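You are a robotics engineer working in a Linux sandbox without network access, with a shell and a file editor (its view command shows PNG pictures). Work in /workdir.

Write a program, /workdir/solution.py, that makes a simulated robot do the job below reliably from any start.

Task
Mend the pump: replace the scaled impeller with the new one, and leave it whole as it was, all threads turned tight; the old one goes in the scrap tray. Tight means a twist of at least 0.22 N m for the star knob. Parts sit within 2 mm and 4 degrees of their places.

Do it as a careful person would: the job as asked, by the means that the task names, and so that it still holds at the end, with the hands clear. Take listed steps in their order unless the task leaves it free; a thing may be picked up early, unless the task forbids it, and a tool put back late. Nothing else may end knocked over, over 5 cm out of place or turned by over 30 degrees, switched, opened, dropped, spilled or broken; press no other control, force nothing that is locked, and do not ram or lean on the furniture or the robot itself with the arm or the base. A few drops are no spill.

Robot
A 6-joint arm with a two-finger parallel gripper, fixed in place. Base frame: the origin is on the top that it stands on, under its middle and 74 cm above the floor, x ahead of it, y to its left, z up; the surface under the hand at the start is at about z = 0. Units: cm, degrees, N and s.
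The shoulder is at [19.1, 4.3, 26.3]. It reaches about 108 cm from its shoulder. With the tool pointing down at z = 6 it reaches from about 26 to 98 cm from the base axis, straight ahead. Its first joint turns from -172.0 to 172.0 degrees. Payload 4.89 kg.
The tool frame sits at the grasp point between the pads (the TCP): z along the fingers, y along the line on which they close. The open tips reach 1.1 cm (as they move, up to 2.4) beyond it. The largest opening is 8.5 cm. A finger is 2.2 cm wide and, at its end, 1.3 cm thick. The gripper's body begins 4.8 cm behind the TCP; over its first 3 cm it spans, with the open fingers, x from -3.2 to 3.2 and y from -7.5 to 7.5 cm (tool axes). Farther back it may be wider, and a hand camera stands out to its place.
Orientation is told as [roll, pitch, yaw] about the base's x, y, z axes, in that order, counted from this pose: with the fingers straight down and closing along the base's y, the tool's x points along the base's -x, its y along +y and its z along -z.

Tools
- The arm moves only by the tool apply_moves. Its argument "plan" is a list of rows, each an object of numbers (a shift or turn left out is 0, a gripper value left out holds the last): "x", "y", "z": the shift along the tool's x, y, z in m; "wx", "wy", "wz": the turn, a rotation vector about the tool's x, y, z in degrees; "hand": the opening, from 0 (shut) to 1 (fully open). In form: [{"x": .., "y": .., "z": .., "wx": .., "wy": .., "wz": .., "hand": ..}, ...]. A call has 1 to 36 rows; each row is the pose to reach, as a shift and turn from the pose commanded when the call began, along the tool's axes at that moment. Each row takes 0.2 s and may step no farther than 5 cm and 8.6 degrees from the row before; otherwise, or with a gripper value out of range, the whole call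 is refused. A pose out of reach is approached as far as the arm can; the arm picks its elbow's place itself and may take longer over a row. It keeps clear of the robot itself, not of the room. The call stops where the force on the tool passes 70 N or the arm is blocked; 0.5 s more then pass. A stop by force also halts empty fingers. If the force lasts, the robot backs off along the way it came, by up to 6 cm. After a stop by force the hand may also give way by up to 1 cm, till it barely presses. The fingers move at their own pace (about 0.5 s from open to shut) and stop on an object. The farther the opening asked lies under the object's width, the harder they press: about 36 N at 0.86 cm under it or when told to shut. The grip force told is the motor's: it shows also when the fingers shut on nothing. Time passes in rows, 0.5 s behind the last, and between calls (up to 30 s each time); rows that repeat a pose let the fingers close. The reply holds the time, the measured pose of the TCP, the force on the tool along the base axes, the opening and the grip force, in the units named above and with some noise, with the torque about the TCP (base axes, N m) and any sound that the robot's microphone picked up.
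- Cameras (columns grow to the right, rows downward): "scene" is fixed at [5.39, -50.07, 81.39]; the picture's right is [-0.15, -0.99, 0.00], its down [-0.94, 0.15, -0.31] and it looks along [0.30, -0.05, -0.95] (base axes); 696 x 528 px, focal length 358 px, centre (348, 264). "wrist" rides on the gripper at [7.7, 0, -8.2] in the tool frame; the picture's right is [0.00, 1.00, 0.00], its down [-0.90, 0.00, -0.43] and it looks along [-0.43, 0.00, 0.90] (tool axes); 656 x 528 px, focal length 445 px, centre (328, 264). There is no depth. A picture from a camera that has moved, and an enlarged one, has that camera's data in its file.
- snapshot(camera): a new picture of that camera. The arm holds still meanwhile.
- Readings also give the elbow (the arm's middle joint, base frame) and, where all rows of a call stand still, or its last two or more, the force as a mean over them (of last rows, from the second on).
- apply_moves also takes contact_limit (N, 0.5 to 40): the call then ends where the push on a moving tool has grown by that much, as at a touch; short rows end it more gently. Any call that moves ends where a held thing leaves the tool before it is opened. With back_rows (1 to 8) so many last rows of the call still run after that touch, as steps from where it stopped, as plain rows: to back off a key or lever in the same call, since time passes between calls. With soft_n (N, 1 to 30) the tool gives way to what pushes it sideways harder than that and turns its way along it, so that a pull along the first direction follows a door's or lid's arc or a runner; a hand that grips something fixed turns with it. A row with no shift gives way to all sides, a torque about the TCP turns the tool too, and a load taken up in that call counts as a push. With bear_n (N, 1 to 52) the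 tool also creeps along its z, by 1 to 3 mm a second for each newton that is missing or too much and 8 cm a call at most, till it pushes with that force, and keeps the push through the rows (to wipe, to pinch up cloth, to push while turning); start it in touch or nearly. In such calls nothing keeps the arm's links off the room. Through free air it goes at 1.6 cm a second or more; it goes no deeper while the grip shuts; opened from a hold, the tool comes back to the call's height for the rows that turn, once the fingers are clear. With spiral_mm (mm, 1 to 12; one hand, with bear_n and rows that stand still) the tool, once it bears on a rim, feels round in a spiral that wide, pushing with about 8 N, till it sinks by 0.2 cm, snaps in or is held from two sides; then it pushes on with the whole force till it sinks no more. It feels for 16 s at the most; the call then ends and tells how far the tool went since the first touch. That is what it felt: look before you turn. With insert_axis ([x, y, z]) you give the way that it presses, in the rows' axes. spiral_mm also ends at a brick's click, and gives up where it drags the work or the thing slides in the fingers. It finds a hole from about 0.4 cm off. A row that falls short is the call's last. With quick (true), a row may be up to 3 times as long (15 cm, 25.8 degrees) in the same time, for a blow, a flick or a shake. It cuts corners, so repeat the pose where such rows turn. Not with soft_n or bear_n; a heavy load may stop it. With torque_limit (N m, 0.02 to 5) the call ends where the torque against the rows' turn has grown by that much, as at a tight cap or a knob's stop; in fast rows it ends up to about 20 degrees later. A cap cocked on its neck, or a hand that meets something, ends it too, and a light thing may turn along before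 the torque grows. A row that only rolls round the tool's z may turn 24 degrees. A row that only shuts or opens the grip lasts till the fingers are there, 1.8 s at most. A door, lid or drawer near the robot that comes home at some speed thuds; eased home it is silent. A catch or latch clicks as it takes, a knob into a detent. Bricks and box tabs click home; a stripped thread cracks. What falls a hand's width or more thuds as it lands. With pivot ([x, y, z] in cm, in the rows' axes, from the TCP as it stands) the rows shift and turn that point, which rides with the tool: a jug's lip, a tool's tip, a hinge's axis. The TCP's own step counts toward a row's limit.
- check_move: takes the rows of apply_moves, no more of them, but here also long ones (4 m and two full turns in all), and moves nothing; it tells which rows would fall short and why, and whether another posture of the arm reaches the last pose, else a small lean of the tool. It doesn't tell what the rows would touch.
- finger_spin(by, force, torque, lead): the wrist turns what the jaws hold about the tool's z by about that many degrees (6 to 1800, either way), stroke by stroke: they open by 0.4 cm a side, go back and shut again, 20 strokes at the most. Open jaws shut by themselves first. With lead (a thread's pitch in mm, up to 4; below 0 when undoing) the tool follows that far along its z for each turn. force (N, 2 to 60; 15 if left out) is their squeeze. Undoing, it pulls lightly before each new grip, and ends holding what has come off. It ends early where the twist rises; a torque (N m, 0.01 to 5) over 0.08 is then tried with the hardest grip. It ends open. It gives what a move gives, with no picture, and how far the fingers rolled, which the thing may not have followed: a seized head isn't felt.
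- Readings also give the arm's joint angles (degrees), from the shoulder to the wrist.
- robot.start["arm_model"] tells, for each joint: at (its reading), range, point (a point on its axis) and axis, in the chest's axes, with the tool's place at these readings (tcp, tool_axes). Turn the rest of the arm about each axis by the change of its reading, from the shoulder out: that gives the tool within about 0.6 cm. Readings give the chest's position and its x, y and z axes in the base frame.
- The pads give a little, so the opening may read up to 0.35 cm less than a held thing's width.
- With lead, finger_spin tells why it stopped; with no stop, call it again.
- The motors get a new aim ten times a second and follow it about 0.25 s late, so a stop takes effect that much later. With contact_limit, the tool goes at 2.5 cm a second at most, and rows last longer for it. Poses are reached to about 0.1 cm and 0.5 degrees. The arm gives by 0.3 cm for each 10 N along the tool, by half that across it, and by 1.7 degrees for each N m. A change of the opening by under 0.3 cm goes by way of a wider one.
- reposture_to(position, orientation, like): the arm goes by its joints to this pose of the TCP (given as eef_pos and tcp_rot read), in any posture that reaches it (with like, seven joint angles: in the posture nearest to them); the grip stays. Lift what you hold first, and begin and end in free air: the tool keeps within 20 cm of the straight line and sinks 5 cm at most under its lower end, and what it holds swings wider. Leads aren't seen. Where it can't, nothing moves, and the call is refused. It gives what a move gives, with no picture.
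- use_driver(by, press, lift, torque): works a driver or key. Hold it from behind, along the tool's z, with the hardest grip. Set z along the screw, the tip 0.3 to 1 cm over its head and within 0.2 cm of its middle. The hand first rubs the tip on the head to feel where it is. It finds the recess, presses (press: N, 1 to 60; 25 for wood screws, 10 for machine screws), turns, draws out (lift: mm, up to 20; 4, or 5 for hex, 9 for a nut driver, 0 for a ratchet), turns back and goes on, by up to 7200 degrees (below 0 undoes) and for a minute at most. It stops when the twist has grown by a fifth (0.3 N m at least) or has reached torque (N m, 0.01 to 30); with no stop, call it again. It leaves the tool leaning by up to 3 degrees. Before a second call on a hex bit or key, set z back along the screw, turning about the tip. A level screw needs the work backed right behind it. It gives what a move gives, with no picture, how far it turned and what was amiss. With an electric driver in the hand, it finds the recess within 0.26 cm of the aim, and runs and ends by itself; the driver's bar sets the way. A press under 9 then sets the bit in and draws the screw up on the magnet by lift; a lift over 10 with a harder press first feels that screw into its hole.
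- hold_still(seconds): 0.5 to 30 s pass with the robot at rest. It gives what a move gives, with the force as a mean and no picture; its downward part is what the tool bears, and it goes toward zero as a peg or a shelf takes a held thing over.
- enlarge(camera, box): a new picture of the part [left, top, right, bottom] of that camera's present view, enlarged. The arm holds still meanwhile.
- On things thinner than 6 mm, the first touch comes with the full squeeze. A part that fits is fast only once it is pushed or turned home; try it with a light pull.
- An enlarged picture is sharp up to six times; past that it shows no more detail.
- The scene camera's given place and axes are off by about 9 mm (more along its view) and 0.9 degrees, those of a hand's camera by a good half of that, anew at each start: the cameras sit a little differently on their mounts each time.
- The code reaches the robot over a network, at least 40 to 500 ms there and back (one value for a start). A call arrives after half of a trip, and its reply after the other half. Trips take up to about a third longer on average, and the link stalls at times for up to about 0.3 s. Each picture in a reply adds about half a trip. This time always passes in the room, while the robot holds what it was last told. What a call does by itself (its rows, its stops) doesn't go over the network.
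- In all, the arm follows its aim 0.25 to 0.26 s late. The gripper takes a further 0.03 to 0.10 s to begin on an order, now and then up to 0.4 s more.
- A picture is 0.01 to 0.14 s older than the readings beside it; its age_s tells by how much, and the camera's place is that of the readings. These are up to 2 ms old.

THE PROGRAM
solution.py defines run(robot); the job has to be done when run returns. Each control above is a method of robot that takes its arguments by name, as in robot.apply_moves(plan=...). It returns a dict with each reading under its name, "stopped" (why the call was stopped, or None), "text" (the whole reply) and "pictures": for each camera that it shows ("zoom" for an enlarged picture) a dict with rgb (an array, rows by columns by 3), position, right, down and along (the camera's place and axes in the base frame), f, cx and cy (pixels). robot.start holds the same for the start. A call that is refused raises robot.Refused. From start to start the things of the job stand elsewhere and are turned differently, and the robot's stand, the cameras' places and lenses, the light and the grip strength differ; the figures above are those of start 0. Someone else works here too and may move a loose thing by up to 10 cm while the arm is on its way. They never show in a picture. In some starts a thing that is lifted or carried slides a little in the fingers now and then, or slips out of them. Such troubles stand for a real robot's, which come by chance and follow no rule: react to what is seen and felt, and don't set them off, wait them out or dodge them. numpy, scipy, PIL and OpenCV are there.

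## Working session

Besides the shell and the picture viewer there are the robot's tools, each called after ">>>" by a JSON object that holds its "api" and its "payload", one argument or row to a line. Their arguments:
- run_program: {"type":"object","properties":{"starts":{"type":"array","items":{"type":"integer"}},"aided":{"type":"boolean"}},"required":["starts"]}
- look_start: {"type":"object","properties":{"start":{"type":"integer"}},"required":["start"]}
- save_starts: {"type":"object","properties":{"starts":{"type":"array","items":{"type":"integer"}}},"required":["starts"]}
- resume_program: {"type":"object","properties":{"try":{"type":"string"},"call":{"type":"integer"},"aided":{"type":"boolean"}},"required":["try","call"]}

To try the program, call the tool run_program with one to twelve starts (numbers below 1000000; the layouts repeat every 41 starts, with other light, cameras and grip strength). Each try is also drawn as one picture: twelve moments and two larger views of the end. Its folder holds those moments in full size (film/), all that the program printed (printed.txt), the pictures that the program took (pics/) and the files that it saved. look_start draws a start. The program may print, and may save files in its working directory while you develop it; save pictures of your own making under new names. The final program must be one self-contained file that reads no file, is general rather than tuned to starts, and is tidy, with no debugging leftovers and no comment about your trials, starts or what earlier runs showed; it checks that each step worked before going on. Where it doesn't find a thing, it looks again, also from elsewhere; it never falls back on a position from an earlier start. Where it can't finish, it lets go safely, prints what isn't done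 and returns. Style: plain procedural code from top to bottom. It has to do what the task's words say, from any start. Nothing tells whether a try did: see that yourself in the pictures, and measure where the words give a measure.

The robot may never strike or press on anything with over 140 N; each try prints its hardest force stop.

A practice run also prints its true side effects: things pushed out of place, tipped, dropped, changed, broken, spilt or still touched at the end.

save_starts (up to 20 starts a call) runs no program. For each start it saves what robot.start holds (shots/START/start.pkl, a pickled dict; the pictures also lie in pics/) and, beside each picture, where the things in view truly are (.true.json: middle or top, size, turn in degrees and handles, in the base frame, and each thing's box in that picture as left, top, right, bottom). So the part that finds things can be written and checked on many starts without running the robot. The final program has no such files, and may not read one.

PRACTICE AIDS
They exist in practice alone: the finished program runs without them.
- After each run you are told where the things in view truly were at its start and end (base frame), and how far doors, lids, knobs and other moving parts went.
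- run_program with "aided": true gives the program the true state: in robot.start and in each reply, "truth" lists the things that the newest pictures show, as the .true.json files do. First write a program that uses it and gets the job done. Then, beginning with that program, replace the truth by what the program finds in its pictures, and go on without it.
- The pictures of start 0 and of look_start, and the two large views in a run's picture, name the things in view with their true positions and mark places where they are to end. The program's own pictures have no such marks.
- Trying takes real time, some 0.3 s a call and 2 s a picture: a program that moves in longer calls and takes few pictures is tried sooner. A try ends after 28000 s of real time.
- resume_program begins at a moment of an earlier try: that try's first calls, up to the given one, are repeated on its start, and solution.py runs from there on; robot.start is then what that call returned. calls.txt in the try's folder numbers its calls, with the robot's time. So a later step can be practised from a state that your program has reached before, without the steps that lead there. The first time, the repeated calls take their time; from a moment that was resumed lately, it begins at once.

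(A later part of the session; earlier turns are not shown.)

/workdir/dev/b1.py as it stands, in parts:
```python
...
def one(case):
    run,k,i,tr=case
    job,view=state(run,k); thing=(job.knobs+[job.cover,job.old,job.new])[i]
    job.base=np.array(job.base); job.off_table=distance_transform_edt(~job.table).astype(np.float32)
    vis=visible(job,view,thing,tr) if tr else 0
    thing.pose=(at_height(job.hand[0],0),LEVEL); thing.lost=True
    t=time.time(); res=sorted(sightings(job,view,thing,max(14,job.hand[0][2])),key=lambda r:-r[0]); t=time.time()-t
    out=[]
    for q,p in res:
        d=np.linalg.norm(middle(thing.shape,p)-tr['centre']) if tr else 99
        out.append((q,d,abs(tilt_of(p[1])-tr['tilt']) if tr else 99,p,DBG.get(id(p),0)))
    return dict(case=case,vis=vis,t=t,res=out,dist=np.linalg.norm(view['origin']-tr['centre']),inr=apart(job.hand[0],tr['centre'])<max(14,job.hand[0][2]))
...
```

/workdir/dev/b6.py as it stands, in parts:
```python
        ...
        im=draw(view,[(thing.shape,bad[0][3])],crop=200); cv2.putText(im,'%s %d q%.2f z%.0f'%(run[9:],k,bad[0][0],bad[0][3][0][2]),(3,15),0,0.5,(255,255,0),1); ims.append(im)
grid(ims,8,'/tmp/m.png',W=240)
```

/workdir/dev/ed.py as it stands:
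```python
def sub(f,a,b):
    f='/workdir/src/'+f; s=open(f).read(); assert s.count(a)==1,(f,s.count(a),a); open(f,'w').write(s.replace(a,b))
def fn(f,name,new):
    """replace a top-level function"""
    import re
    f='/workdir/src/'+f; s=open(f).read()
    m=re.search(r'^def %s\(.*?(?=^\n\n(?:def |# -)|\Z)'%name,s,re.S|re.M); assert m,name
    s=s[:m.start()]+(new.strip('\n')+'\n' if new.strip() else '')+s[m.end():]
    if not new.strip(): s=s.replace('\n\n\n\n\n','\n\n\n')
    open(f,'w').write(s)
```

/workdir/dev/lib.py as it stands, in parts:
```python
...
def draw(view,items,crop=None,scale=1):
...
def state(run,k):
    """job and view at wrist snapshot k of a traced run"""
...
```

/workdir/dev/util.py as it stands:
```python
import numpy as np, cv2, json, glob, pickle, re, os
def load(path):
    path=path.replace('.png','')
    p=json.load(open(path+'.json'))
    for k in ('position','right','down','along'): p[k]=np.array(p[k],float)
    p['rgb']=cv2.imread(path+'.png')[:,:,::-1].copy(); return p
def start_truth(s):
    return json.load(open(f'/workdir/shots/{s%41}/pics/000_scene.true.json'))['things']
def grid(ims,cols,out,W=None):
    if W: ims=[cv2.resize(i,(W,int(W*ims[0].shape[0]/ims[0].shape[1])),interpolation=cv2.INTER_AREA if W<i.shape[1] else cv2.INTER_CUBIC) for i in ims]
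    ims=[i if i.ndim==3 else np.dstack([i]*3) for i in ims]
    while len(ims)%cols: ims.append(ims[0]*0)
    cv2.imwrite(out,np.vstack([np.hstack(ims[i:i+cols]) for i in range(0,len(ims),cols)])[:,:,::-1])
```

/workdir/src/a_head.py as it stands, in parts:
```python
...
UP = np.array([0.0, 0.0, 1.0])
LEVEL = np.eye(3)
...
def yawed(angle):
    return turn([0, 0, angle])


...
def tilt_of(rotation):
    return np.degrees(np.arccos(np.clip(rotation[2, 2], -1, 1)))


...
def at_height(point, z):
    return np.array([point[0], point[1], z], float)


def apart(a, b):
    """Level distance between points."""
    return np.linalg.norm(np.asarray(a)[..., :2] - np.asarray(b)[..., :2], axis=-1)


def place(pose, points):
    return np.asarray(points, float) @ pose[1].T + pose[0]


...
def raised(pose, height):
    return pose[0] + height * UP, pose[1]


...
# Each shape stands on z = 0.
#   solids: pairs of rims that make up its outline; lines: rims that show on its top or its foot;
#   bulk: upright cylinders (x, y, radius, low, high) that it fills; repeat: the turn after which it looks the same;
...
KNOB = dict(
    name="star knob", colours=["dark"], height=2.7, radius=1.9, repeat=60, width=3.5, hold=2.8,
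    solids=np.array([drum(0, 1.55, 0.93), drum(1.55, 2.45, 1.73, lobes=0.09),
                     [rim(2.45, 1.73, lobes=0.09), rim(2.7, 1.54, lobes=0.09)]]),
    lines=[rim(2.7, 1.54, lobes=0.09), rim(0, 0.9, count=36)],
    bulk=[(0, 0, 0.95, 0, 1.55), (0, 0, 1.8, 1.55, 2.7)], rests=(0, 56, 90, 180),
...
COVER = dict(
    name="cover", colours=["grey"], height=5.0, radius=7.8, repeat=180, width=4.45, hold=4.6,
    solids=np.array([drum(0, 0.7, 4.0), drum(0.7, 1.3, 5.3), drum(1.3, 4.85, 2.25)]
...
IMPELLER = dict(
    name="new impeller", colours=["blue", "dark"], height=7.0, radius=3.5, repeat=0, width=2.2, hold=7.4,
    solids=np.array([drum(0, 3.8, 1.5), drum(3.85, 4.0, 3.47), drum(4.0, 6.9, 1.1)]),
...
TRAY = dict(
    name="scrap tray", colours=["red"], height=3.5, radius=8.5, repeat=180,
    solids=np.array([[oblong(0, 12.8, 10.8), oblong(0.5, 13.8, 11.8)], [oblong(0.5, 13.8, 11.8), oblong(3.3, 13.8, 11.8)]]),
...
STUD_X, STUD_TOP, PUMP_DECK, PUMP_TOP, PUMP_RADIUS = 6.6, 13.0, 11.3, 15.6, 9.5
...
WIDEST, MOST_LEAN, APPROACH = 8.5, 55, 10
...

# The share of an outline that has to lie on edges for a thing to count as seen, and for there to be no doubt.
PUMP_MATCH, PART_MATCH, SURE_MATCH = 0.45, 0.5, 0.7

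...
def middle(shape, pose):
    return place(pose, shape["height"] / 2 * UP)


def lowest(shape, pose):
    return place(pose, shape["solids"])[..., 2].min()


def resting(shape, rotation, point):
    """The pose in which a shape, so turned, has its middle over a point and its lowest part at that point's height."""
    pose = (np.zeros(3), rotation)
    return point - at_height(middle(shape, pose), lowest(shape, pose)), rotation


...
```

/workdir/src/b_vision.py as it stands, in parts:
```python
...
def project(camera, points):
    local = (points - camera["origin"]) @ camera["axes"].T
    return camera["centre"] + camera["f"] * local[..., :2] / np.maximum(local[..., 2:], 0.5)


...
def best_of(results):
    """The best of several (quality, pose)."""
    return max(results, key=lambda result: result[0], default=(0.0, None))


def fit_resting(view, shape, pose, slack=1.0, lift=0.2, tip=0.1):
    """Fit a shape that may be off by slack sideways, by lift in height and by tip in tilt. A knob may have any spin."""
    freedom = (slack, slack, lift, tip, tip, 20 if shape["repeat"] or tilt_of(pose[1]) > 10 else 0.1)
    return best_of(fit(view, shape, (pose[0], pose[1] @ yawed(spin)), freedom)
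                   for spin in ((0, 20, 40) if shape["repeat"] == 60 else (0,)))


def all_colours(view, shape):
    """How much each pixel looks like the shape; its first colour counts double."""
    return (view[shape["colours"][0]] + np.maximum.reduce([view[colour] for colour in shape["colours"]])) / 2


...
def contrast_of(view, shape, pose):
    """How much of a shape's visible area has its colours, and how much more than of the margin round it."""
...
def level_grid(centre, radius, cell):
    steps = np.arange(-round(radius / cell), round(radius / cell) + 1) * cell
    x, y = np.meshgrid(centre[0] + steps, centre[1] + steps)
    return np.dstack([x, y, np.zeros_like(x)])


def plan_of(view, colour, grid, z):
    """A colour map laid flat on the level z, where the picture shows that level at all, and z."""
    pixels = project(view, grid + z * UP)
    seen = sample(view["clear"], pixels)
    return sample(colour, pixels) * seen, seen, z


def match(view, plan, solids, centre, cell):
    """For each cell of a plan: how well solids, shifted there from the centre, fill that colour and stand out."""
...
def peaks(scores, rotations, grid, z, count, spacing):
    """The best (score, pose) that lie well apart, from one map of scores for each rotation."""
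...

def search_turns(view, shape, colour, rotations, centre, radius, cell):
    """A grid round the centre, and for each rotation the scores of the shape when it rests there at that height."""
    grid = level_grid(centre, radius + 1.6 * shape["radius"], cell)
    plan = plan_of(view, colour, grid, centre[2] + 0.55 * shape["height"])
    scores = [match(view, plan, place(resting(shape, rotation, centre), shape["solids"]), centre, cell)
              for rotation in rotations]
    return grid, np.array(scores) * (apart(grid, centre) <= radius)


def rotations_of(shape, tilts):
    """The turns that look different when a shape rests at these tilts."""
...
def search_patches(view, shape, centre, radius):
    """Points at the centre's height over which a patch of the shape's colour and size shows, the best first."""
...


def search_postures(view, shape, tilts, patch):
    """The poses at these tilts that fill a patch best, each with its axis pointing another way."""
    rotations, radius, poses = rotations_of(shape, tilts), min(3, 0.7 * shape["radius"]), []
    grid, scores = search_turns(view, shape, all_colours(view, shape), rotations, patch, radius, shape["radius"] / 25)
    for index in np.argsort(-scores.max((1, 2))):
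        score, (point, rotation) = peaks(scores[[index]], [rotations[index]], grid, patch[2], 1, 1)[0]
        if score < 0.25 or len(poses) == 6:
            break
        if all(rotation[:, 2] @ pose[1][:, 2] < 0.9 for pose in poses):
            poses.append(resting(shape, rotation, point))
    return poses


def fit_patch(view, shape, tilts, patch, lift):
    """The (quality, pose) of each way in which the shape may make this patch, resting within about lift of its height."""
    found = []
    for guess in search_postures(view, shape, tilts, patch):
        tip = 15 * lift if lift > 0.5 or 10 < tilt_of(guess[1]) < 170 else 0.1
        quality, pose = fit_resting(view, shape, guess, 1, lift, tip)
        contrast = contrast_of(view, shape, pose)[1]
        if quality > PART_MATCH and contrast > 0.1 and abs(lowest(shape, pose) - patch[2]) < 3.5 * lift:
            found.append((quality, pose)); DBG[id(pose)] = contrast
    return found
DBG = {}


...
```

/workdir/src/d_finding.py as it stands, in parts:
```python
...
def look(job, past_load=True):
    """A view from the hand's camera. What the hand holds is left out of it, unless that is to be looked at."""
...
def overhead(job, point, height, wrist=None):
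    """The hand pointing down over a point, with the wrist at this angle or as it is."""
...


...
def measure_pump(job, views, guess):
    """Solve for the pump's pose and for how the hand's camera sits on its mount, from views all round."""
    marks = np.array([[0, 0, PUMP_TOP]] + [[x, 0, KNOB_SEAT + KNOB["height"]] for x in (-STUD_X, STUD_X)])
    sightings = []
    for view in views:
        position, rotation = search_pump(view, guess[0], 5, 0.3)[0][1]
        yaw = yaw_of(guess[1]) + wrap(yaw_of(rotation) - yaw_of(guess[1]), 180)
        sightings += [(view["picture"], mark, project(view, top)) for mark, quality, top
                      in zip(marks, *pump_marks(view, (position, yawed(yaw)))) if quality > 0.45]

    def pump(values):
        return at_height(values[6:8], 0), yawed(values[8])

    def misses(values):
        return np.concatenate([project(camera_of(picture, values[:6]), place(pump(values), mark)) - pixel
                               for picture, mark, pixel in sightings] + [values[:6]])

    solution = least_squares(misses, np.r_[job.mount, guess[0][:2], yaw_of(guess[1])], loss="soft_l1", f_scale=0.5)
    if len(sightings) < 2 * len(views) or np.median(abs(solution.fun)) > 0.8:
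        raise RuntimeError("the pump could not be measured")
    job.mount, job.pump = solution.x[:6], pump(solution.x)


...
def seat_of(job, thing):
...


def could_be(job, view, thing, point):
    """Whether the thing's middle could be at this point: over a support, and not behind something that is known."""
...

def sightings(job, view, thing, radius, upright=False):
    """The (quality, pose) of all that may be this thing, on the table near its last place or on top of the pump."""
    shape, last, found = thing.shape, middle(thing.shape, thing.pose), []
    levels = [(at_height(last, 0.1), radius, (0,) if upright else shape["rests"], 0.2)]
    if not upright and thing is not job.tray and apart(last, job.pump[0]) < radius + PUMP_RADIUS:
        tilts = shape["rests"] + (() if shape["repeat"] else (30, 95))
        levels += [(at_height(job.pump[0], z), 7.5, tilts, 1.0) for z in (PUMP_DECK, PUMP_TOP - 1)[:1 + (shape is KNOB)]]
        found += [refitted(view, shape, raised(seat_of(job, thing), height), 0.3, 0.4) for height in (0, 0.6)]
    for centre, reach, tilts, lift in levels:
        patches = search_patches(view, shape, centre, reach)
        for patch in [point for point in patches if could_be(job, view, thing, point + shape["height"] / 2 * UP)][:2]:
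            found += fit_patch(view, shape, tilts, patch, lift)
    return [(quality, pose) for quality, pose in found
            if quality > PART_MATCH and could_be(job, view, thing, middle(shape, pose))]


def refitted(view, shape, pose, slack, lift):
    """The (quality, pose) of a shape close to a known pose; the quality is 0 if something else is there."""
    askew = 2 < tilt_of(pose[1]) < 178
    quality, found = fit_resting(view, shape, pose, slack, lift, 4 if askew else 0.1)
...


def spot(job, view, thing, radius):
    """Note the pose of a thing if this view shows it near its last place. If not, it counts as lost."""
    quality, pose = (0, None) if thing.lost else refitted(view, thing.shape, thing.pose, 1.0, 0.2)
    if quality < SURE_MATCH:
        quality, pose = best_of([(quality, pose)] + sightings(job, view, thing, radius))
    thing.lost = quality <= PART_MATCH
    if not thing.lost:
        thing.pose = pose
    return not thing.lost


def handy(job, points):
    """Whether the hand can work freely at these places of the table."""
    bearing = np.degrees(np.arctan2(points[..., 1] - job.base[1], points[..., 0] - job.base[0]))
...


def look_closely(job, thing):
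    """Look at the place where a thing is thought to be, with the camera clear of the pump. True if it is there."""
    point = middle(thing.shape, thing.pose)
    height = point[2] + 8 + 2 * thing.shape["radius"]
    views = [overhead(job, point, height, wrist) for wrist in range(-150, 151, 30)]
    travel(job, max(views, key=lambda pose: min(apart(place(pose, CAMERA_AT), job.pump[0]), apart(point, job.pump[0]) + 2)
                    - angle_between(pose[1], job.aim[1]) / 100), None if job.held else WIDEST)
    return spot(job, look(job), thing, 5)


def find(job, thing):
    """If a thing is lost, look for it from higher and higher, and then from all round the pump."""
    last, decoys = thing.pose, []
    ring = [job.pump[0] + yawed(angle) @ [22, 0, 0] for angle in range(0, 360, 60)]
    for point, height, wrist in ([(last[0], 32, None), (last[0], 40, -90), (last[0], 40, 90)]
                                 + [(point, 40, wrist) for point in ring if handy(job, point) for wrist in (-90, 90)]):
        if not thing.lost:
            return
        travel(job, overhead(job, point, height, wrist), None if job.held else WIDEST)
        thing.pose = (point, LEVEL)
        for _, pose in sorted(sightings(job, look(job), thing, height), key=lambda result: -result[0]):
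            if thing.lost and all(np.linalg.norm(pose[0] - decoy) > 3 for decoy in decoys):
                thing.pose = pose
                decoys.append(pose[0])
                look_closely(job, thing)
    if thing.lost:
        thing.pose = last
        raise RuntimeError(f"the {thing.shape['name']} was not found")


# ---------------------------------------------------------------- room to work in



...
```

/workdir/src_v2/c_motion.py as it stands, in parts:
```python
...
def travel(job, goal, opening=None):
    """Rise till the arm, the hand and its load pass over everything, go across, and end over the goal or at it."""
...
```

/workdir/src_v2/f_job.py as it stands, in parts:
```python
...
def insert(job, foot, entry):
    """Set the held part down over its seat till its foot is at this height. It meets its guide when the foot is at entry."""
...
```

```bash
cd /workdir; cat > /tmp/p.py <<'E'
import sys; sys.path.insert(0,'/workdir/dev')
from lib import *
job,view=state('018_start70',33); job.off_table=distance_transform_edt(~job.table).astype(np.float32)
print([(k.lost,k.pose[0]) for k in job.knobs], job.hand[0])
p=search_patches(view,KNOB,at_height(job.hand[0],0.1),32)
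for q in p: print(q,could_be(job,view,job.knobs[1],q+1.35*UP))
E
OMP_NUM_THREADS=1 python /tmp/p.py; dev/L 018_start70 "w3[0-9]" 5 >/dev/null; grep -n "w28\|w33" runs/018_start70/log.txt; dev/E 018_start70
```

```text
[(np.False_, array([ 21.34, -50.35,  -0.03])), (True, array([ 43.87, -63.27,  15.54]))] [ 43.84 -63.36  31.77]
[ 40.96 -33.92   0.1 ] False
[ 53.76 -37.12   0.1 ] True
[ 32.96 -43.52   0.1 ] True
[ 41.92 -63.36   0.1 ] True
[ 38.4  -52.48   0.1 ] True
[ 40.32 -39.36   0.1 ] False
[ 43.84 -46.08   0.1 ] False
[ 31.36 -45.12   0.1 ] True
[ 37.44 -39.68   0.1 ] False
[ 37.44 -37.76   0.1 ] False
[ 52.16 -35.52   0.1 ] True
[ 55.68 -39.04   0.1 ] True
182:          #83 snaps wrist w28
221:      #98 snaps wrist w33
== 018_start70
68: INJECT star knob row 8 of 20
     TRUE star knob [21.3, -50.4] y-120.0 t0 z0.0
75: !unscrew RuntimeError('the star knob has slipped out of the fingers')
     TRUE star knob [34.6, -40.9] y-65.0 t0 z12.2
127: INJECT star knob row 9 of 21
     TRUE star knob [36.6, -62.3] y-100.0 t180 z0.0
134: !unscrew RuntimeError('the star knob has slipped out of the fingers')
     TRUE star knob [36.6, -62.4] y-100.0 t180 z2.4
211: SLIP
     TRUE star knob [42.3, -63.4] y-76.0 t90 z0.0
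217: !unscrew RuntimeError('the star knob has slipped out of the fingers')
      2 287: !unscrew RuntimeError('the star knob could not be picked up')
489: INJECT scaled impeller row 0 of 22
     TRUE scaled impeller [39.2, -45.6] y130.0 t0 z5.9
494: !scrap RuntimeError('the scaled impeller has slipped out of the fingers')
     TRUE scaled impeller [39.2, -45.6] y129.0 t0 z5.9
583: INJECT new impeller row 5 of 7
     TRUE new impeller [39.2, -45.6] y-84.0 t0 z5.9
588: !fit_part RuntimeError('the new impeller has slipped out of the fingers')
     TRUE pump cover [57.2, -67.5] y135.0 t0 z2.4
669: INJECT star knob row 4 of 9
     TRUE star knob [43.9, -50.3] y159.0 t0 z12.6
     TRUE star knob [43.9, -50.3] y161.0 t0 z12.6
```

```bash
cd /workdir; cat > /tmp/e3.py <<'E'
import sys; sys.path.insert(0,'/workdir/dev')
from ed import *
fn('b_vision.py','search_turns','''
def search_turns(view, shape, rotations, centre, radius, cell):
    """A grid round the centre, and for each rotation the scores of the shape when it rests there at that height."""
    grid = level_grid(centre, radius + 1.5 * shape["radius"], cell)
    plan = plan_of(view, all_colours(view, shape), grid, centre[2] + 0.55 * shape["height"])
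    scores = [match(view, plan, place(resting(shape, rotation, centre), shape["solids"]), centre, cell)
              for rotation in rotations]
    return grid, np.array(scores) * (apart(grid, centre) <= radius)
''')
fn('b_vision.py','search_patches','''
def search_patches(view, shape, tilts, centre, radius):
    """Points at the centre's height over which a patch of the shape's colour and size shows, the best first."""
    rotations, cell = rotations_of(shape, tilts), max(0.2, shape["radius"] / 20, radius / 120)
    rotations = rotations[::1 + len(rotations) // 16]
    grid, scores = search_turns(view, shape, rotations, centre, radius, cell)
    r = peaks(scores, rotations, grid, centre[2], 12, shape["radius"])
    for score, (point, _) in r: DBG[id(point)] = score
    return [point for score, (point, _) in r if score > 0.25]
''')
sub('b_vision.py','''min(3, 0.7 * shape["radius"]), []
    grid, scores = search_turns(view, shape, all_colours(view, shape), rotations, patch, radius, shape["radius"] / 25)''','''min(2, 0.5 * shape["radius"]), []
    grid, scores = search_turns(view, shape, rotations, patch, radius, shape["radius"] / 22)''')
sub('b_vision.py','len(poses) == 6','len(poses) == 5')
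sub('b_vision.py','DBG[id(pose)] = contrast','DBG[id(pose)] = (contrast, DBG[id(patch)], len(found))')
sub('d_finding.py','''        patches = search_patches(view, shape, centre, reach)
        for patch in [point for point in patches if could_be(job, view, thing, point + shape["height"] / 2 * UP)][:2]:
            found += fit_patch(view, shape, tilts, patch, lift)
''','''        patches = search_patches(view, shape, tilts, centre, reach)
        for patch in [point for point in patches if could_be(job, view, thing, point + shape["height"] / 2 * UP)][:2]:
            if not any(q > 0.75 and DBG.get(id(p), (0,))[0] > 0.6 for q, p in found):
                found += fit_patch(view, shape, tilts, patch, lift)
''')
E
python /tmp/e3.py; sed -i 's/DBG.get(id(p),0))/DBG.get(id(p),(0,0,0)))/' dev/b1.py
cat > dev/b2.py <<'E'
import sys,pickle,numpy as np
R=pickle.load(open(sys.argv[1],'rb')); n=dict(ok=0,pose=0,false=0,miss=0,none_ok=0,none_false=0)
good=lambda x:x[1]<0.7 and x[2]<12
for r in R:
    run,k,i,tr=r['case']; res=r['res']; seen=r['vis']>0.7 and r['inr']
    top=res[0] if res else None
    if top and good(top): kind='ok'
    elif top and top[1]<2.5: kind='pose'
    elif seen: kind='false' if top else 'miss'
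    else: kind='none_false' if top else 'none_ok'
    n[kind]+=1
    if kind not in('ok','none_ok') and len(sys.argv)>2: print(kind,run[4:],k,i,tr['centre'],tr['tilt'],'vis%.1f d%.0f'%(r['vis'],r['dist']),' '.join('(q%.2f c%.2f p%.2f e%.1f t%.0f z%.0f)'%(x[0],*x[4][:2],x[1],x[2],x[3][0][2]) for x in res[:2]))
print(n,'time %.1f'%np.mean([r['t'] for r in R]))
for ii in sorted({max(1,r['case'][2]) for r in R}):
  S=[r for r in R if max(1,r['case'][2])==ii]
  T=np.array([[x[0],*x[4]] for r in S for x in [y for y in r['res'] if good(y)][:1]]); F=np.array([[x[0],*x[4]] for r in S for x in r['res'] if x[1]>2.5]+[[0]*4])
  for j,nm in enumerate(('q','contrast','patch','rank')): print(ii,nm,'true',np.percentile(T[:,j],[0,5,25,50,90]).round(2),'false',np.percentile(F[:,j],[50,75,90,97,100]).round(2))
E
(time OMP_NUM_THREADS=1 timeout 575 python dev/b1.py /tmp/k2.pkl k) 2>&1 | grep -v "^$\|user\|sys"; python dev/b2.py /tmp/k2.pkl v
```

```text
real	7m24.635s
none_false start31 40 1 [21.8, 40.3, 1.5] 53 vis0.0 d39 (q0.73 c0.40 p0.63 e39.3 t127 z3) (q0.68 c0.42 p0.63 e38.8 t53 z0)
none_false start31 41 1 [21.8, 40.3, 1.5] 53 vis0.0 d48 (q0.67 c0.38 p0.61 e28.2 t6 z1) (q0.55 c0.32 p0.61 e28.3 t3 z1)
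none_false start31 43 1 [21.8, 40.3, 1.5] 53 vis0.0 d45 (q0.67 c0.58 p0.77 e37.1 t3 z1) (q0.60 c0.61 p0.77 e37.6 t5 z1)
none_false start31 44 1 [21.8, 40.3, 1.5] 53 vis0.0 d44 (q0.58 c0.39 p0.34 e39.1 t37 z13) (q0.53 c0.38 p0.61 e34.4 t37 z2)
none_false start50 80 1 [86.7, 1.9, 1.5] 58 vis0.8 d58 (q0.75 c0.59 p0.72 e40.3 t4 z1) (q0.70 c0.57 p0.72 e39.9 t122 z3)
none_false start50 81 1 [86.7, 1.9, 1.5] 58 vis0.0 d55 (q0.77 c0.45 p0.66 e37.0 t30 z2) (q0.76 c0.46 p0.59 e43.4 t33 z13)
none_false start50 82 1 [86.7, 1.9, 1.5] 58 vis0.0 d42 (q0.59 c0.40 p0.58 e43.7 t30 z2) (q0.53 c0.41 p0.58 e44.2 t122 z3)
none_false start50 83 1 [86.7, 1.9, 1.5] 58 vis0.0 d53 (q0.75 c0.76 p0.77 e49.0 t114 z16) (q0.72 c0.42 p0.65 e42.4 t43 z14)
none_false start50 84 1 [86.7, 1.9, 1.5] 58 vis0.0 d49 (q0.73 c0.51 p0.69 e41.9 t37 z13) (q0.69 c0.43 p0.61 e41.0 t31 z2)
none_false start50 85 1 [86.7, 1.9, 1.5] 58 vis0.0 d54 (q0.73 c0.61 p0.79 e39.3 t1 z1) (q0.68 c0.60 p0.79 e39.8 t1 z1)
none_false start50 86 1 [86.7, 1.9, 1.5] 58 vis0.0 d46 (q0.56 c0.46 p0.67 e41.6 t26 z13) (q0.55 c0.36 p0.61 e41.8 t34 z2)
none_false start50 87 1 [86.7, 1.9, 1.5] 58 vis0.0 d46 (q0.69 c0.67 p0.80 e43.1 t31 z2) (q0.65 c0.62 p0.49 e43.6 t58 z0)
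none_false start55 51 0 [32.5, 37.8, -72.5] 58 vis0.0 d113 (q0.64 c0.44 p0.54 e91.8 t41 z16) (q0.58 c0.55 p0.72 e78.3 t3 z1)
none_false start55 52 0 [32.5, 37.8, -72.5] 58 vis0.0 d104 (q0.62 c0.22 p0.48 e76.9 t3 z1) (q0.58 c0.20 p0.48 e77.4 t30 z2)
none_false start55 53 0 [32.5, 37.8, -72.5] 58 vis0.0 d107 (q0.71 c0.52 p0.70 e88.2 t35 z13) (q0.58 c0.49 p0.62 e77.5 t2 z1)
none_false start55 56 0 [32.5, 37.8, -72.5] 58 vis0.0 d117 (q0.59 c0.50 p0.67 e88.6 t37 z14) (q0.57 c0.40 p0.71 e87.7 t5 z12)
none_false start55 57 0 [32.5, 37.8, -72.5] 58 vis0.0 d104 (q0.53 c0.52 p0.56 e90.9 t5 z15) (q0.50 c0.44 p0.36 e91.0 t32 z16)
none_false start55 60 0 [32.5, 37.8, -72.5] 58 vis0.0 d116 (q0.64 c0.49 p0.65 e88.1 t24 z13) (q0.53 c0.47 p0.64 e75.9 t31 z2)
none_false start55 61 0 [32.5, 37.8, -72.5] 58 vis0.0 d104 (q0.57 c0.72 p0.83 e77.7 t3 z1) (q0.56 c0.33 p0.55 e88.2 t4 z12)
none_false start55 62 0 [32.5, 37.8, -72.5] 58 vis0.0 d110 (q0.67 c0.58 p0.77 e77.0 t122 z3) (q0.61 c0.55 p0.77 e76.9 t2 z1)
none_false start55 65 0 [32.5, 37.8, -72.5] 58 vis0.0 d115 (q0.79 c0.59 p0.76 e88.7 t31 z14) (q0.68 c0.44 p0.68 e76.7 t33 z2)
none_false start55 66 0 [32.5, 37.8, -72.5] 58 vis0.0 d102 (q0.76 c0.50 p0.57 e88.3 t31 z14) (q0.60 c0.45 p0.57 e87.4 t2 z12)
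none_false start55 69 0 [32.5, 37.8, -72.5] 58 vis0.0 d97 (q0.57 c0.31 p0.56 e76.6 t32 z2) (q0.52 c0.35 p0.56 e76.7 t35 z2)
none_false start55 71 0 [32.5, 37.8, -72.5] 58 vis0.0 d90 (q0.65 c0.17 p0.85 e87.3 t54 z11) (q0.60 c0.25 p0.80 e87.3 t56 z11)
none_false start7 13 0 [54.3, -68.9, -72.6] 180 vis0.0 d110 (q0.67 c0.67 p0.73 e91.5 t90 z13) (q0.64 c0.42 p0.65 e80.5 t125 z1)
none_false start7 14 0 [54.3, -68.9, -72.6] 180 vis0.0 d98 (q0.58 c0.48 p0.52 e91.2 t10 z17) (q0.53 c0.46 p0.55 e91.1 t84 z16)
none_false start7 15 0 [54.3, -68.9, -72.6] 180 vis0.0 d107 (q0.68 c0.62 p0.77 e82.8 t123 z1) (q0.66 c0.56 p0.77 e82.6 t121 z1)
none_false start7 16 0 [54.3, -68.9, -72.6] 180 vis0.0 d98 (q0.56 c0.41 p0.64 e82.2 t124 z1) (q0.54 c0.41 p0.64 e82.2 t123 z1)
none_false start7 17 0 [54.3, -68.9, -72.6] 180 vis0.0 d103 (q0.64 c0.32 p0.54 e80.2 t91 z2) (q0.59 c0.31 p0.54 e80.6 t90 z2)
none_false start70 34 1 [42.3, -63.4, 1.9] 90 vis0.2 d36 (q0.84 c0.47 p0.65 e13.9 t0 z2) (q0.65 c0.42 p0.65 e13.7 t35 z1)
false start70 35 1 [42.3, -63.4, 1.9] 90 vis1.0 d39 (q0.68 c0.64 p0.78 e14.8 t1 z2) (q0.67 c0.68 p0.78 e14.8 t1 z2)
none_false start70 37 1 [42.3, -63.4, 1.9] 90 vis0.0 d39 (q0.80 c0.26 p0.60 e20.2 t32 z1) (q0.75 c0.27 p0.60 e20.1 t1 z2)
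none_false start70 38 1 [42.3, -63.4, 1.9] 90 vis0.0 d31 (q0.65 c0.65 p0.79 e22.0 t83 z17) (q0.61 c0.35 p0.56 e19.7 t1 z2)
none_false start70 39 1 [42.3, -63.4, 1.9] 90 vis0.0 d32 (q0.60 c0.59 p0.74 e20.5 t3 z2) (q0.56 c0.48 p0.61 e22.7 t38 z15)
none_false start70 42 1 [42.3, -63.4, 1.9] 90 vis0.0 d36 (q0.69 c0.48 p0.64 e17.5 t34 z1) (q0.69 c0.63 p0.74 e17.8 t35 z1)
none_false start70 43 1 [42.3, -63.4, 1.9] 90 vis0.8 d35 (q0.55 c0.33 p0.55 e21.4 t36 z1) (q0.54 c0.14 p0.49 e17.0 t1 z2)
none_false start70 44 1 [42.3, -63.4, 1.9] 90 vis0.0 d30 (q0.73 c0.41 p0.63 e14.2 t0 z2) (q0.62 c0.37 p0.63 e13.7 t31 z1)
none_false start70 45 1 [42.3, -63.4, 1.9] 90 vis0.5 d23 (q0.61 c0.38 p0.56 e17.1 t1 z2) (q0.55 c0.38 p0.56 e18.3 t0 z2)
none_false start70 46 1 [42.3, -63.4, 1.9] 90 vis0.0 d19 (q0.56 c0.36 p0.55 e18.7 t2 z2)
none_false start70 47 1 [42.3, -63.4, 1.9] 90 vis0.0 d27 (q0.68 c0.00 p0.00 e26.4 t90 z12) (q0.57 c0.31 p0.54 e14.4 t34 z1)
none_false start70 52 1 [42.3, -63.4, 1.9] 90 vis0.0 d16 (q0.62 c0.28 p0.61 e12.7 t1 z2) (q0.59 c0.24 p0.61 e12.8 t2 z2)
false start74 83 0 [66.6, -42.3, 1.5] 58 vis1.0 d16 (q0.62 c0.60 p0.78 e12.1 t3 z1) (q0.60 c0.77 p0.88 e1.3 t35 z2)
{'ok': 83, 'pose': 0, 'false': 2, 'miss': 0, 'none_ok': 8, 'none_false': 40} time 6.6
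1 q true [0.55 0.68 0.8  0.85 0.91] false [0.58 0.63 0.68 0.73 0.84]
1 contrast true [0.58 0.72 0.79 0.82 0.9 ] false [0.48 0.57 0.65 0.72 0.88]
1 patch true [0.58 0.67 0.77 0.8  0.86] false [0.65 0.73 0.78 0.83 0.85]
1 rank true [1. 1. 1. 1. 3.] false [2. 3. 4. 5. 5.]
```

```bash
cd /workdir; sed -i 's/    job.base=np.array(job.base);/    job.fixtures[0]=(PUMP_BULK,job.pump); job.base=np.array(job.base);/' dev/b1.py; (time OMP_NUM_THREADS=1 timeout 575 python dev/b1.py /tmp/o2.pkl o) 2>&1 | grep -v "^$\|user\|sys"; python dev/b2.py /tmp/o2.pkl v
```

```text
multiprocessing.pool.RemoteTraceback: 
"""
Traceback (most recent call last):
  File "/workdir/dev/b1.py", line 18, in one
    job.fixtures[0]=(PUMP_BULK,job.pump); job.base=np.array(job.base); job.off_table=distance_transform_edt(~job.table).astype(np.float32)
    ^^^^^^^^^^^^
AttributeError: 'types.SimpleNamespace' object has no attribute 'fixtures'
"""
The above exception was the direct cause of the following exception:
Traceback (most recent call last):
  File "/workdir/dev/b1.py", line 31, in <module>
    with Pool(2) as P: R=P.map(one,cases,1)
                         ~~~~~^^^^^^^^^^^^^
AttributeError: 'types.SimpleNamespace' object has no attribute 'fixtures'
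real	1m55.417sTraceback (most recent call last):
  File "/workdir/dev/b2.py", line 2, in <module>
    R=pickle.load(open(sys.argv[1],'rb')); n=dict(ok=0,pose=0,false=0,miss=0,none_ok=0,none_false=0)
                  ~~~~^^^^^^^^^^^^^^^^^^
FileNotFoundError: [Errno 2] No such file or directory: '/tmp/o2.pkl'
```

```bash
cd /workdir; sed -i 's/job.fixtures\[0\]=(PUMP_BULK,job.pump);/job.fixtures=[(PUMP_BULK,job.pump)]+getattr(job,"fixtures",[0])[1:];/' dev/b1.py; (time OMP_NUM_THREADS=1 timeout 575 python dev/b1.py /tmp/o2.pkl o) 2>&1 | grep -v "^$\|user\|sys"; python dev/b2.py /tmp/o2.pkl v
```

```text
real	2m58.043s
pose start0 55 4 [12.0, -61.1, 3.0] 62 vis0.2 d65 (q0.58 c0.31 p0.36 e1.2 t0 z1)
miss start0 61 4 [12.0, -61.1, 3.0] 62 vis0.8 d15 
miss start50 29 4 [73.8, 11.4, 3.0] 130 vis1.0 d12 
miss start50 35 4 [66.6, 20.6, 3.0] 62 vis1.0 d15 
pose start50 52 4 [69.2, 19.6, 3.0] 62 vis1.0 d19 (q0.71 c0.85 p0.69 e0.8 t62 z5) (q0.58 c0.84 p0.69 e0.2 t1 z2)
miss start50 53 4 [69.2, 19.6, 3.0] 62 vis1.0 d15 
pose start50 71 4 [62.8, 17.5, 3.0] 62 vis1.0 d24 (q0.73 c0.94 p0.67 e0.7 t64 z5) (q0.68 c0.94 p0.70 e0.8 t67 z6)
miss start50 75 4 [62.8, 17.5, 3.0] 62 vis1.0 d15 
miss start54 34 4 [74.1, 25.0, 3.0] 62 vis1.0 d19 
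miss start70 34 4 [42.3, -65.2, 3.0] 62 vis0.8 d15 
none_false start74 50 3 [45.5, -15.2, 3.4] 62 vis0.0 d57 (q0.55 c0.40 p0.44 e47.9 t66 z5) (q0.51 c0.38 p0.44 e48.2 t70 z6)
miss start74 101 3 [45.5, -15.2, 3.4] 62 vis0.8 d27 
miss start74 102 3 [45.5, -15.2, 3.4] 62 vis0.8 d27 
{'ok': 71, 'pose': 3, 'false': 0, 'miss': 9, 'none_ok': 55, 'none_false': 1} time 2.5
2 q true [0.9  0.9  0.9  0.91 0.92] false [0. 0. 0. 0. 0.]
2 contrast true [0.71 0.71 0.71 0.72 0.72] false [0. 0. 0. 0. 0.]
2 patch true [0.73 0.73 0.74 0.74 0.75] false [0. 0. 0. 0. 0.]
2 rank true [1. 1. 1. 1. 1.] false [0. 0. 0. 0. 0.]
3 q true [0.55 0.57 0.66 0.72 0.8 ] false [0.55 0.56 0.56 0.57 0.57]
3 contrast true [0.   0.   0.12 0.51 0.61] false [0.21 0.31 0.39 0.4  0.4 ]
3 patch true [0.   0.   0.13 0.52 0.58] false [0.36 0.44 0.46 0.46 0.47]
3 rank true [0.   0.   0.25 1.   1.  ] false [1.   1.   1.3  1.79 2.  ]
4 q true [0.54 0.61 0.74 0.81 0.91] false [0.51 0.56 0.57 0.57 0.57]
4 contrast true [0.   0.58 0.67 0.8  0.92] false [0.17 0.22 0.23 0.23 0.24]
4 patch true [0.   0.44 0.65 0.7  0.87] false [0.27 0.36 0.36 0.36 0.36]
4 rank true [0. 1. 1. 1. 1.] false [1.   1.   1.6  1.88 2.  ]
```

```bash
cd /workdir; cat > dev/b8.py <<'E'
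import sys; sys.path.insert(0,'/workdir/dev')
from lib import *
R=pickle.load(open(sys.argv[1],'rb')); ims=[]
for r in R:
    run,k,i,tr=r['case']; res=r['res']; seen=r['vis']>0.7 and r['inr']; top=res[0] if res else None
    if (top and 0.7<=top[1]<2.5) or (top and top[1]<2.5 and top[2]>=12) or (seen and not (top and top[1]<2.5)):
        job,view=state(run,k); thing=(job.knobs+[job.cover,job.old,job.new])[i]
        u=project(view,np.array(tr['centre'])); im=draw(view,[(thing.shape,top[3])] if top else [])
        im=cv2.getRectSubPix(im,(340,340),(float(round(u[0])),float(round(u[1])))); cv2.putText(im,'%s %d'%(run,k),(3,15),0,0.6,(255,255,0),2); ims.append(im)
grid(ims,6,'/tmp/m.png',W=320)
E
python dev/b8.py /tmp/o2.pkl
```

```text
(no output)
```

View /tmp/m.png

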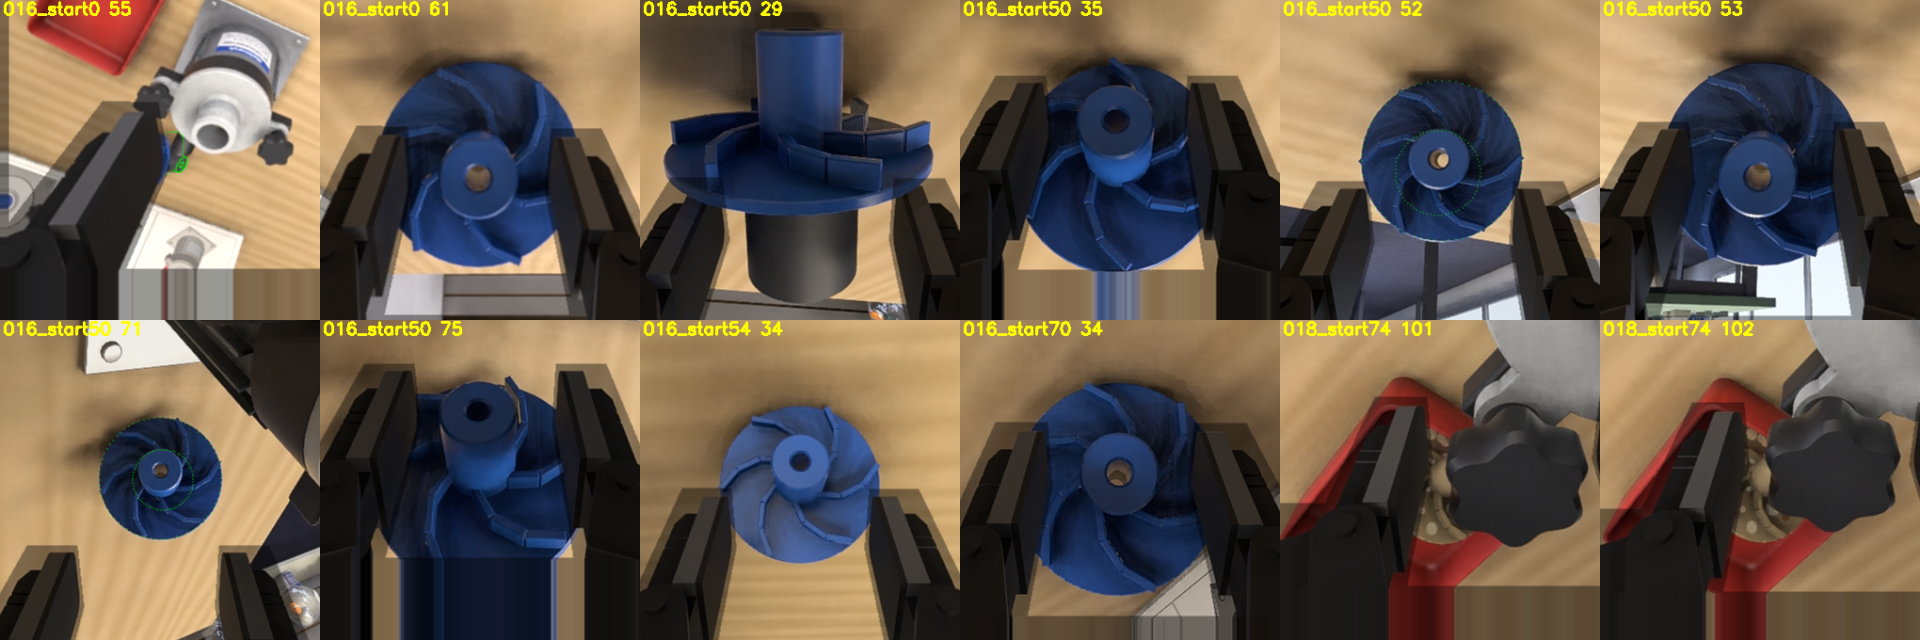

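```bash
cd /workdir; cat > /tmp/e4.py <<'E'
import sys; sys.path.insert(0,'/workdir/dev')
from ed import *
fn('b_vision.py','search_patches','''
def search_patches(view, shape, tilts, centre, radius):
    """Points at the centre's height over which a patch of the shape's colour and size shows, the best first."""
    rotations, cell = rotations_of(shape, tilts), max(0.2, shape["radius"] / 20, radius / 120)
    rotations = rotations[::1 + len(rotations) // 16]
    grid, scores = search_turns(view, shape, rotations, centre, radius, cell)
    found = peaks(scores, rotations, grid, centre[2], 12, shape["radius"])
    return [point for score, (point, _) in found if score > 0.25]
''')
sub('b_vision.py','DBG = {}\n','')
fn('b_vision.py','fit_patch','''
def fit_patch(view, shape, tilts, patch, lift):
    """The (quality, pose) of each way in which the shape may make this patch, within about lift of its height."""
    found = []
    for guess in search_postures(view, shape, tilts, patch):
        tip = 15 * lift if lift > 0.5 or 10 < tilt_of(guess[1]) < 170 else 0.1
        quality, pose = fit_resting(view, shape, guess, 1, lift, tip)
        if abs(lowest(shape, pose) - patch[2]) < 3.5 * lift:
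            found.append((quality - max(0, shape["contrast"] - contrast_of(view, shape, pose)[1]), pose))
    return found
''')
sub('a_head.py','name="star knob", colours=["dark"], ','name="star knob", colours=["dark"], contrast=0.7, ')
sub('a_head.py','name="cover", colours=["grey"], ','name="cover", colours=["grey"], contrast=0.4, ')
sub('a_head.py','colours=["blue", "dark"], ','colours=["blue", "dark"], contrast=0.4, ')
sub('a_head.py','colours=["red"], ','colours=["red"], contrast=0.4, ')
sub('a_head.py','''#   solids: pairs''','''#   contrast: by how much its colours stand out from their surroundings at the least;
#   solids: pairs''')
sub('a_head.py','''for there to be no doubt.
PUMP_MATCH, PART_MATCH, SURE_MATCH = 0.45, 0.5, 0.7''','''as seen well, and beyond doubt.
PUMP_MATCH, PART_MATCH, GOOD_MATCH, SURE_MATCH = 0.45, 0.5, 0.63, 0.75''')
sub('a_head.py','to count as seen, and as seen well','to count as seen, as seen well')
fn('d_finding.py','sightings','''
def sightings(job, view, thing, radius, upright=False):
    """The (quality, pose) of all that may be this thing, on the table near its last place or on top of the pump."""
    shape, last, found = thing.shape, middle(thing.shape, thing.pose), []
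    levels = [(at_height(last, 0.1), radius, (0,) if upright else shape["rests"], 0.2)]
    if not upright and thing is not job.tray and apart(last, job.pump[0]) < radius + PUMP_RADIUS:
        tilts = shape["rests"] + (() if shape["repeat"] else (30, 95))
        heights = (PUMP_DECK, PUMP_TOP - 1) if shape is KNOB else (PUMP_DECK,)
        levels += [(at_height(job.pump[0], z), 7.5, tilts, 1.0) for z in heights]
        found += [refitted(view, shape, raised(seat_of(job, thing), height), 0.3, 0.4) for height in (0, 0.6)]
    for centre, reach, tilts, lift in levels:
        patches = [patch for patch in search_patches(view, shape, tilts, centre, reach)
                   if could_be(job, view, thing, patch + shape["height"] / 2 * UP)]
        for patch in patches[:3]:
            if best_of(found)[0] < SURE_MATCH:
                found += [(quality, pose) for quality, pose in fit_patch(view, shape, tilts, patch, lift)
                          if could_be(job, view, thing, middle(shape, pose))]
    return sorted((result for result in found if result[0] > PART_MATCH), key=lambda result: -result[0])
''')
fn('d_finding.py','spot','''
def spot(job, view, thing, radius):
    """Note the pose of a thing if this view shows it near its last place, and give the quality. Else it is lost."""
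    quality, pose = (0, None) if thing.lost else refitted(view, thing.shape, thing.pose, 1.0, 0.2)
    if quality < SURE_MATCH:
        other = best_of(sightings(job, view, thing, radius))
        if quality <= PART_MATCH or other[0] > quality + 0.15:
            quality, pose = other
    thing.lost = pose is None
    if not thing.lost:
        thing.pose = pose
    return quality
''')
sub('d_finding.py','with the camera clear of the pump. True if it is there."""','with the camera clear of the pump. Gives the quality."""')
fn('d_finding.py','find','''
def find(job, thing):
    """If a thing is lost, look for it round its last place and then round the pump, and check each sighting closely."""
    if not thing.lost:
        return
    last, checked = thing.pose, []
    ring = [job.pump[0] + yawed(angle) @ [22, 0, 0] for angle in range(0, 360, 60)]
    for point, height, wrist in ([(last[0], 32, None), (last[0], 40, -90), (last[0], 40, 90)]
                                 + [(point, 40, wrist) for point in ring if handy(job, point) for wrist in (-90, 90)]):
        travel(job, overhead(job, point, height, wrist), None if job.held else WIDEST)
        thing.pose = (point, LEVEL)
        for _, pose in sightings(job, look(job), thing, height):
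            if all(np.linalg.norm(pose[0] - other[0]) > 3 for _, other in checked):
                thing.pose = pose
                checked.append((look_closely(job, thing), thing.pose))
                if checked[-1][0] > GOOD_MATCH:
                    return
                thing.lost = True
    quality, pose = best_of(checked)
    thing.pose, thing.lost = (pose, False) if quality else (last, True)
    if thing.lost:
        raise RuntimeError(f"the {thing.shape['name']} was not found")
''')
E
python /tmp/e4.py; sed -i 's/DBG.get(id(p),(0,0,0))/(0,0,0)/' dev/b1.py; sed -i "s/for j,nm in enumerate(('q','contrast','patch','rank'))/for j,nm in enumerate(('q',))/; s/ c%.2f p%.2f e/ e/; s/x\[0\],\*x\[4\]\[:2\],x\[1\]/x[0],x[1]/" dev/b2.py; (time OMP_NUM_THREADS=1 timeout 575 python dev/b1.py /tmp/k3.pkl k) 2>&1 | grep -v "^$\|user\|sys"; python dev/b2.py /tmp/k3.pkl v; python dev/b6.py /tmp/k3.pkl 0.5
```

```text
real	8m24.249s
none_false start31 40 1 [21.8, 40.3, 1.5] 53 vis0.0 d39 (q0.51 e35.4 t38 z14)
none_false start31 42 1 [21.8, 40.3, 1.5] 53 vis0.0 d19 (q0.74 e42.7 t53 z12)
none_false start50 81 1 [86.7, 1.9, 1.5] 58 vis0.0 d55 (q0.52 e43.4 t33 z13)
none_false start50 83 1 [86.7, 1.9, 1.5] 58 vis0.0 d53 (q0.75 e49.0 t114 z16) (q0.58 e48.2 t14 z15)
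none_false start50 84 1 [86.7, 1.9, 1.5] 58 vis0.0 d49 (q0.68 e49.0 t119 z16) (q0.55 e41.9 t37 z13)
none_false start50 85 1 [86.7, 1.9, 1.5] 58 vis0.0 d54 (q0.66 e49.0 t119 z16)
none_false start55 53 0 [32.5, 37.8, -72.5] 58 vis0.0 d107 (q0.53 e88.2 t35 z13)
none_false start55 65 0 [32.5, 37.8, -72.5] 58 vis0.0 d115 (q0.68 e88.7 t31 z14)
none_false start55 66 0 [32.5, 37.8, -72.5] 58 vis0.0 d102 (q0.56 e88.3 t31 z14) (q0.50 e87.7 t29 z13)
none_false start7 12 0 [54.3, -68.9, -72.6] 180 vis0.0 d115 (q0.52 e91.8 t166 z14)
none_false start7 13 0 [54.3, -68.9, -72.6] 180 vis0.0 d110 (q0.72 e90.9 t11 z16) (q0.64 e91.5 t90 z13)
none_false start7 15 0 [54.3, -68.9, -72.6] 180 vis0.0 d107 (q0.61 e91.0 t9 z16)
none_false start70 38 1 [42.3, -63.4, 1.9] 90 vis0.0 d31 (q0.60 e22.0 t83 z17) (q0.59 e21.8 t33 z16)
none_false start70 47 1 [42.3, -63.4, 1.9] 90 vis0.0 d27 (q0.68 e26.4 t90 z12)
pose start74 83 0 [66.6, -42.3, 1.5] 58 vis1.0 d16 (q0.60 e1.3 t35 z2) (q0.60 e0.1 t0 z1)
{'ok': 85, 'pose': 1, 'false': 0, 'miss': 0, 'none_ok': 33, 'none_false': 14} time 7.5
1 q true [0.51 0.68 0.8  0.84 0.91] false [0.54 0.61 0.69 0.74 0.75]
```

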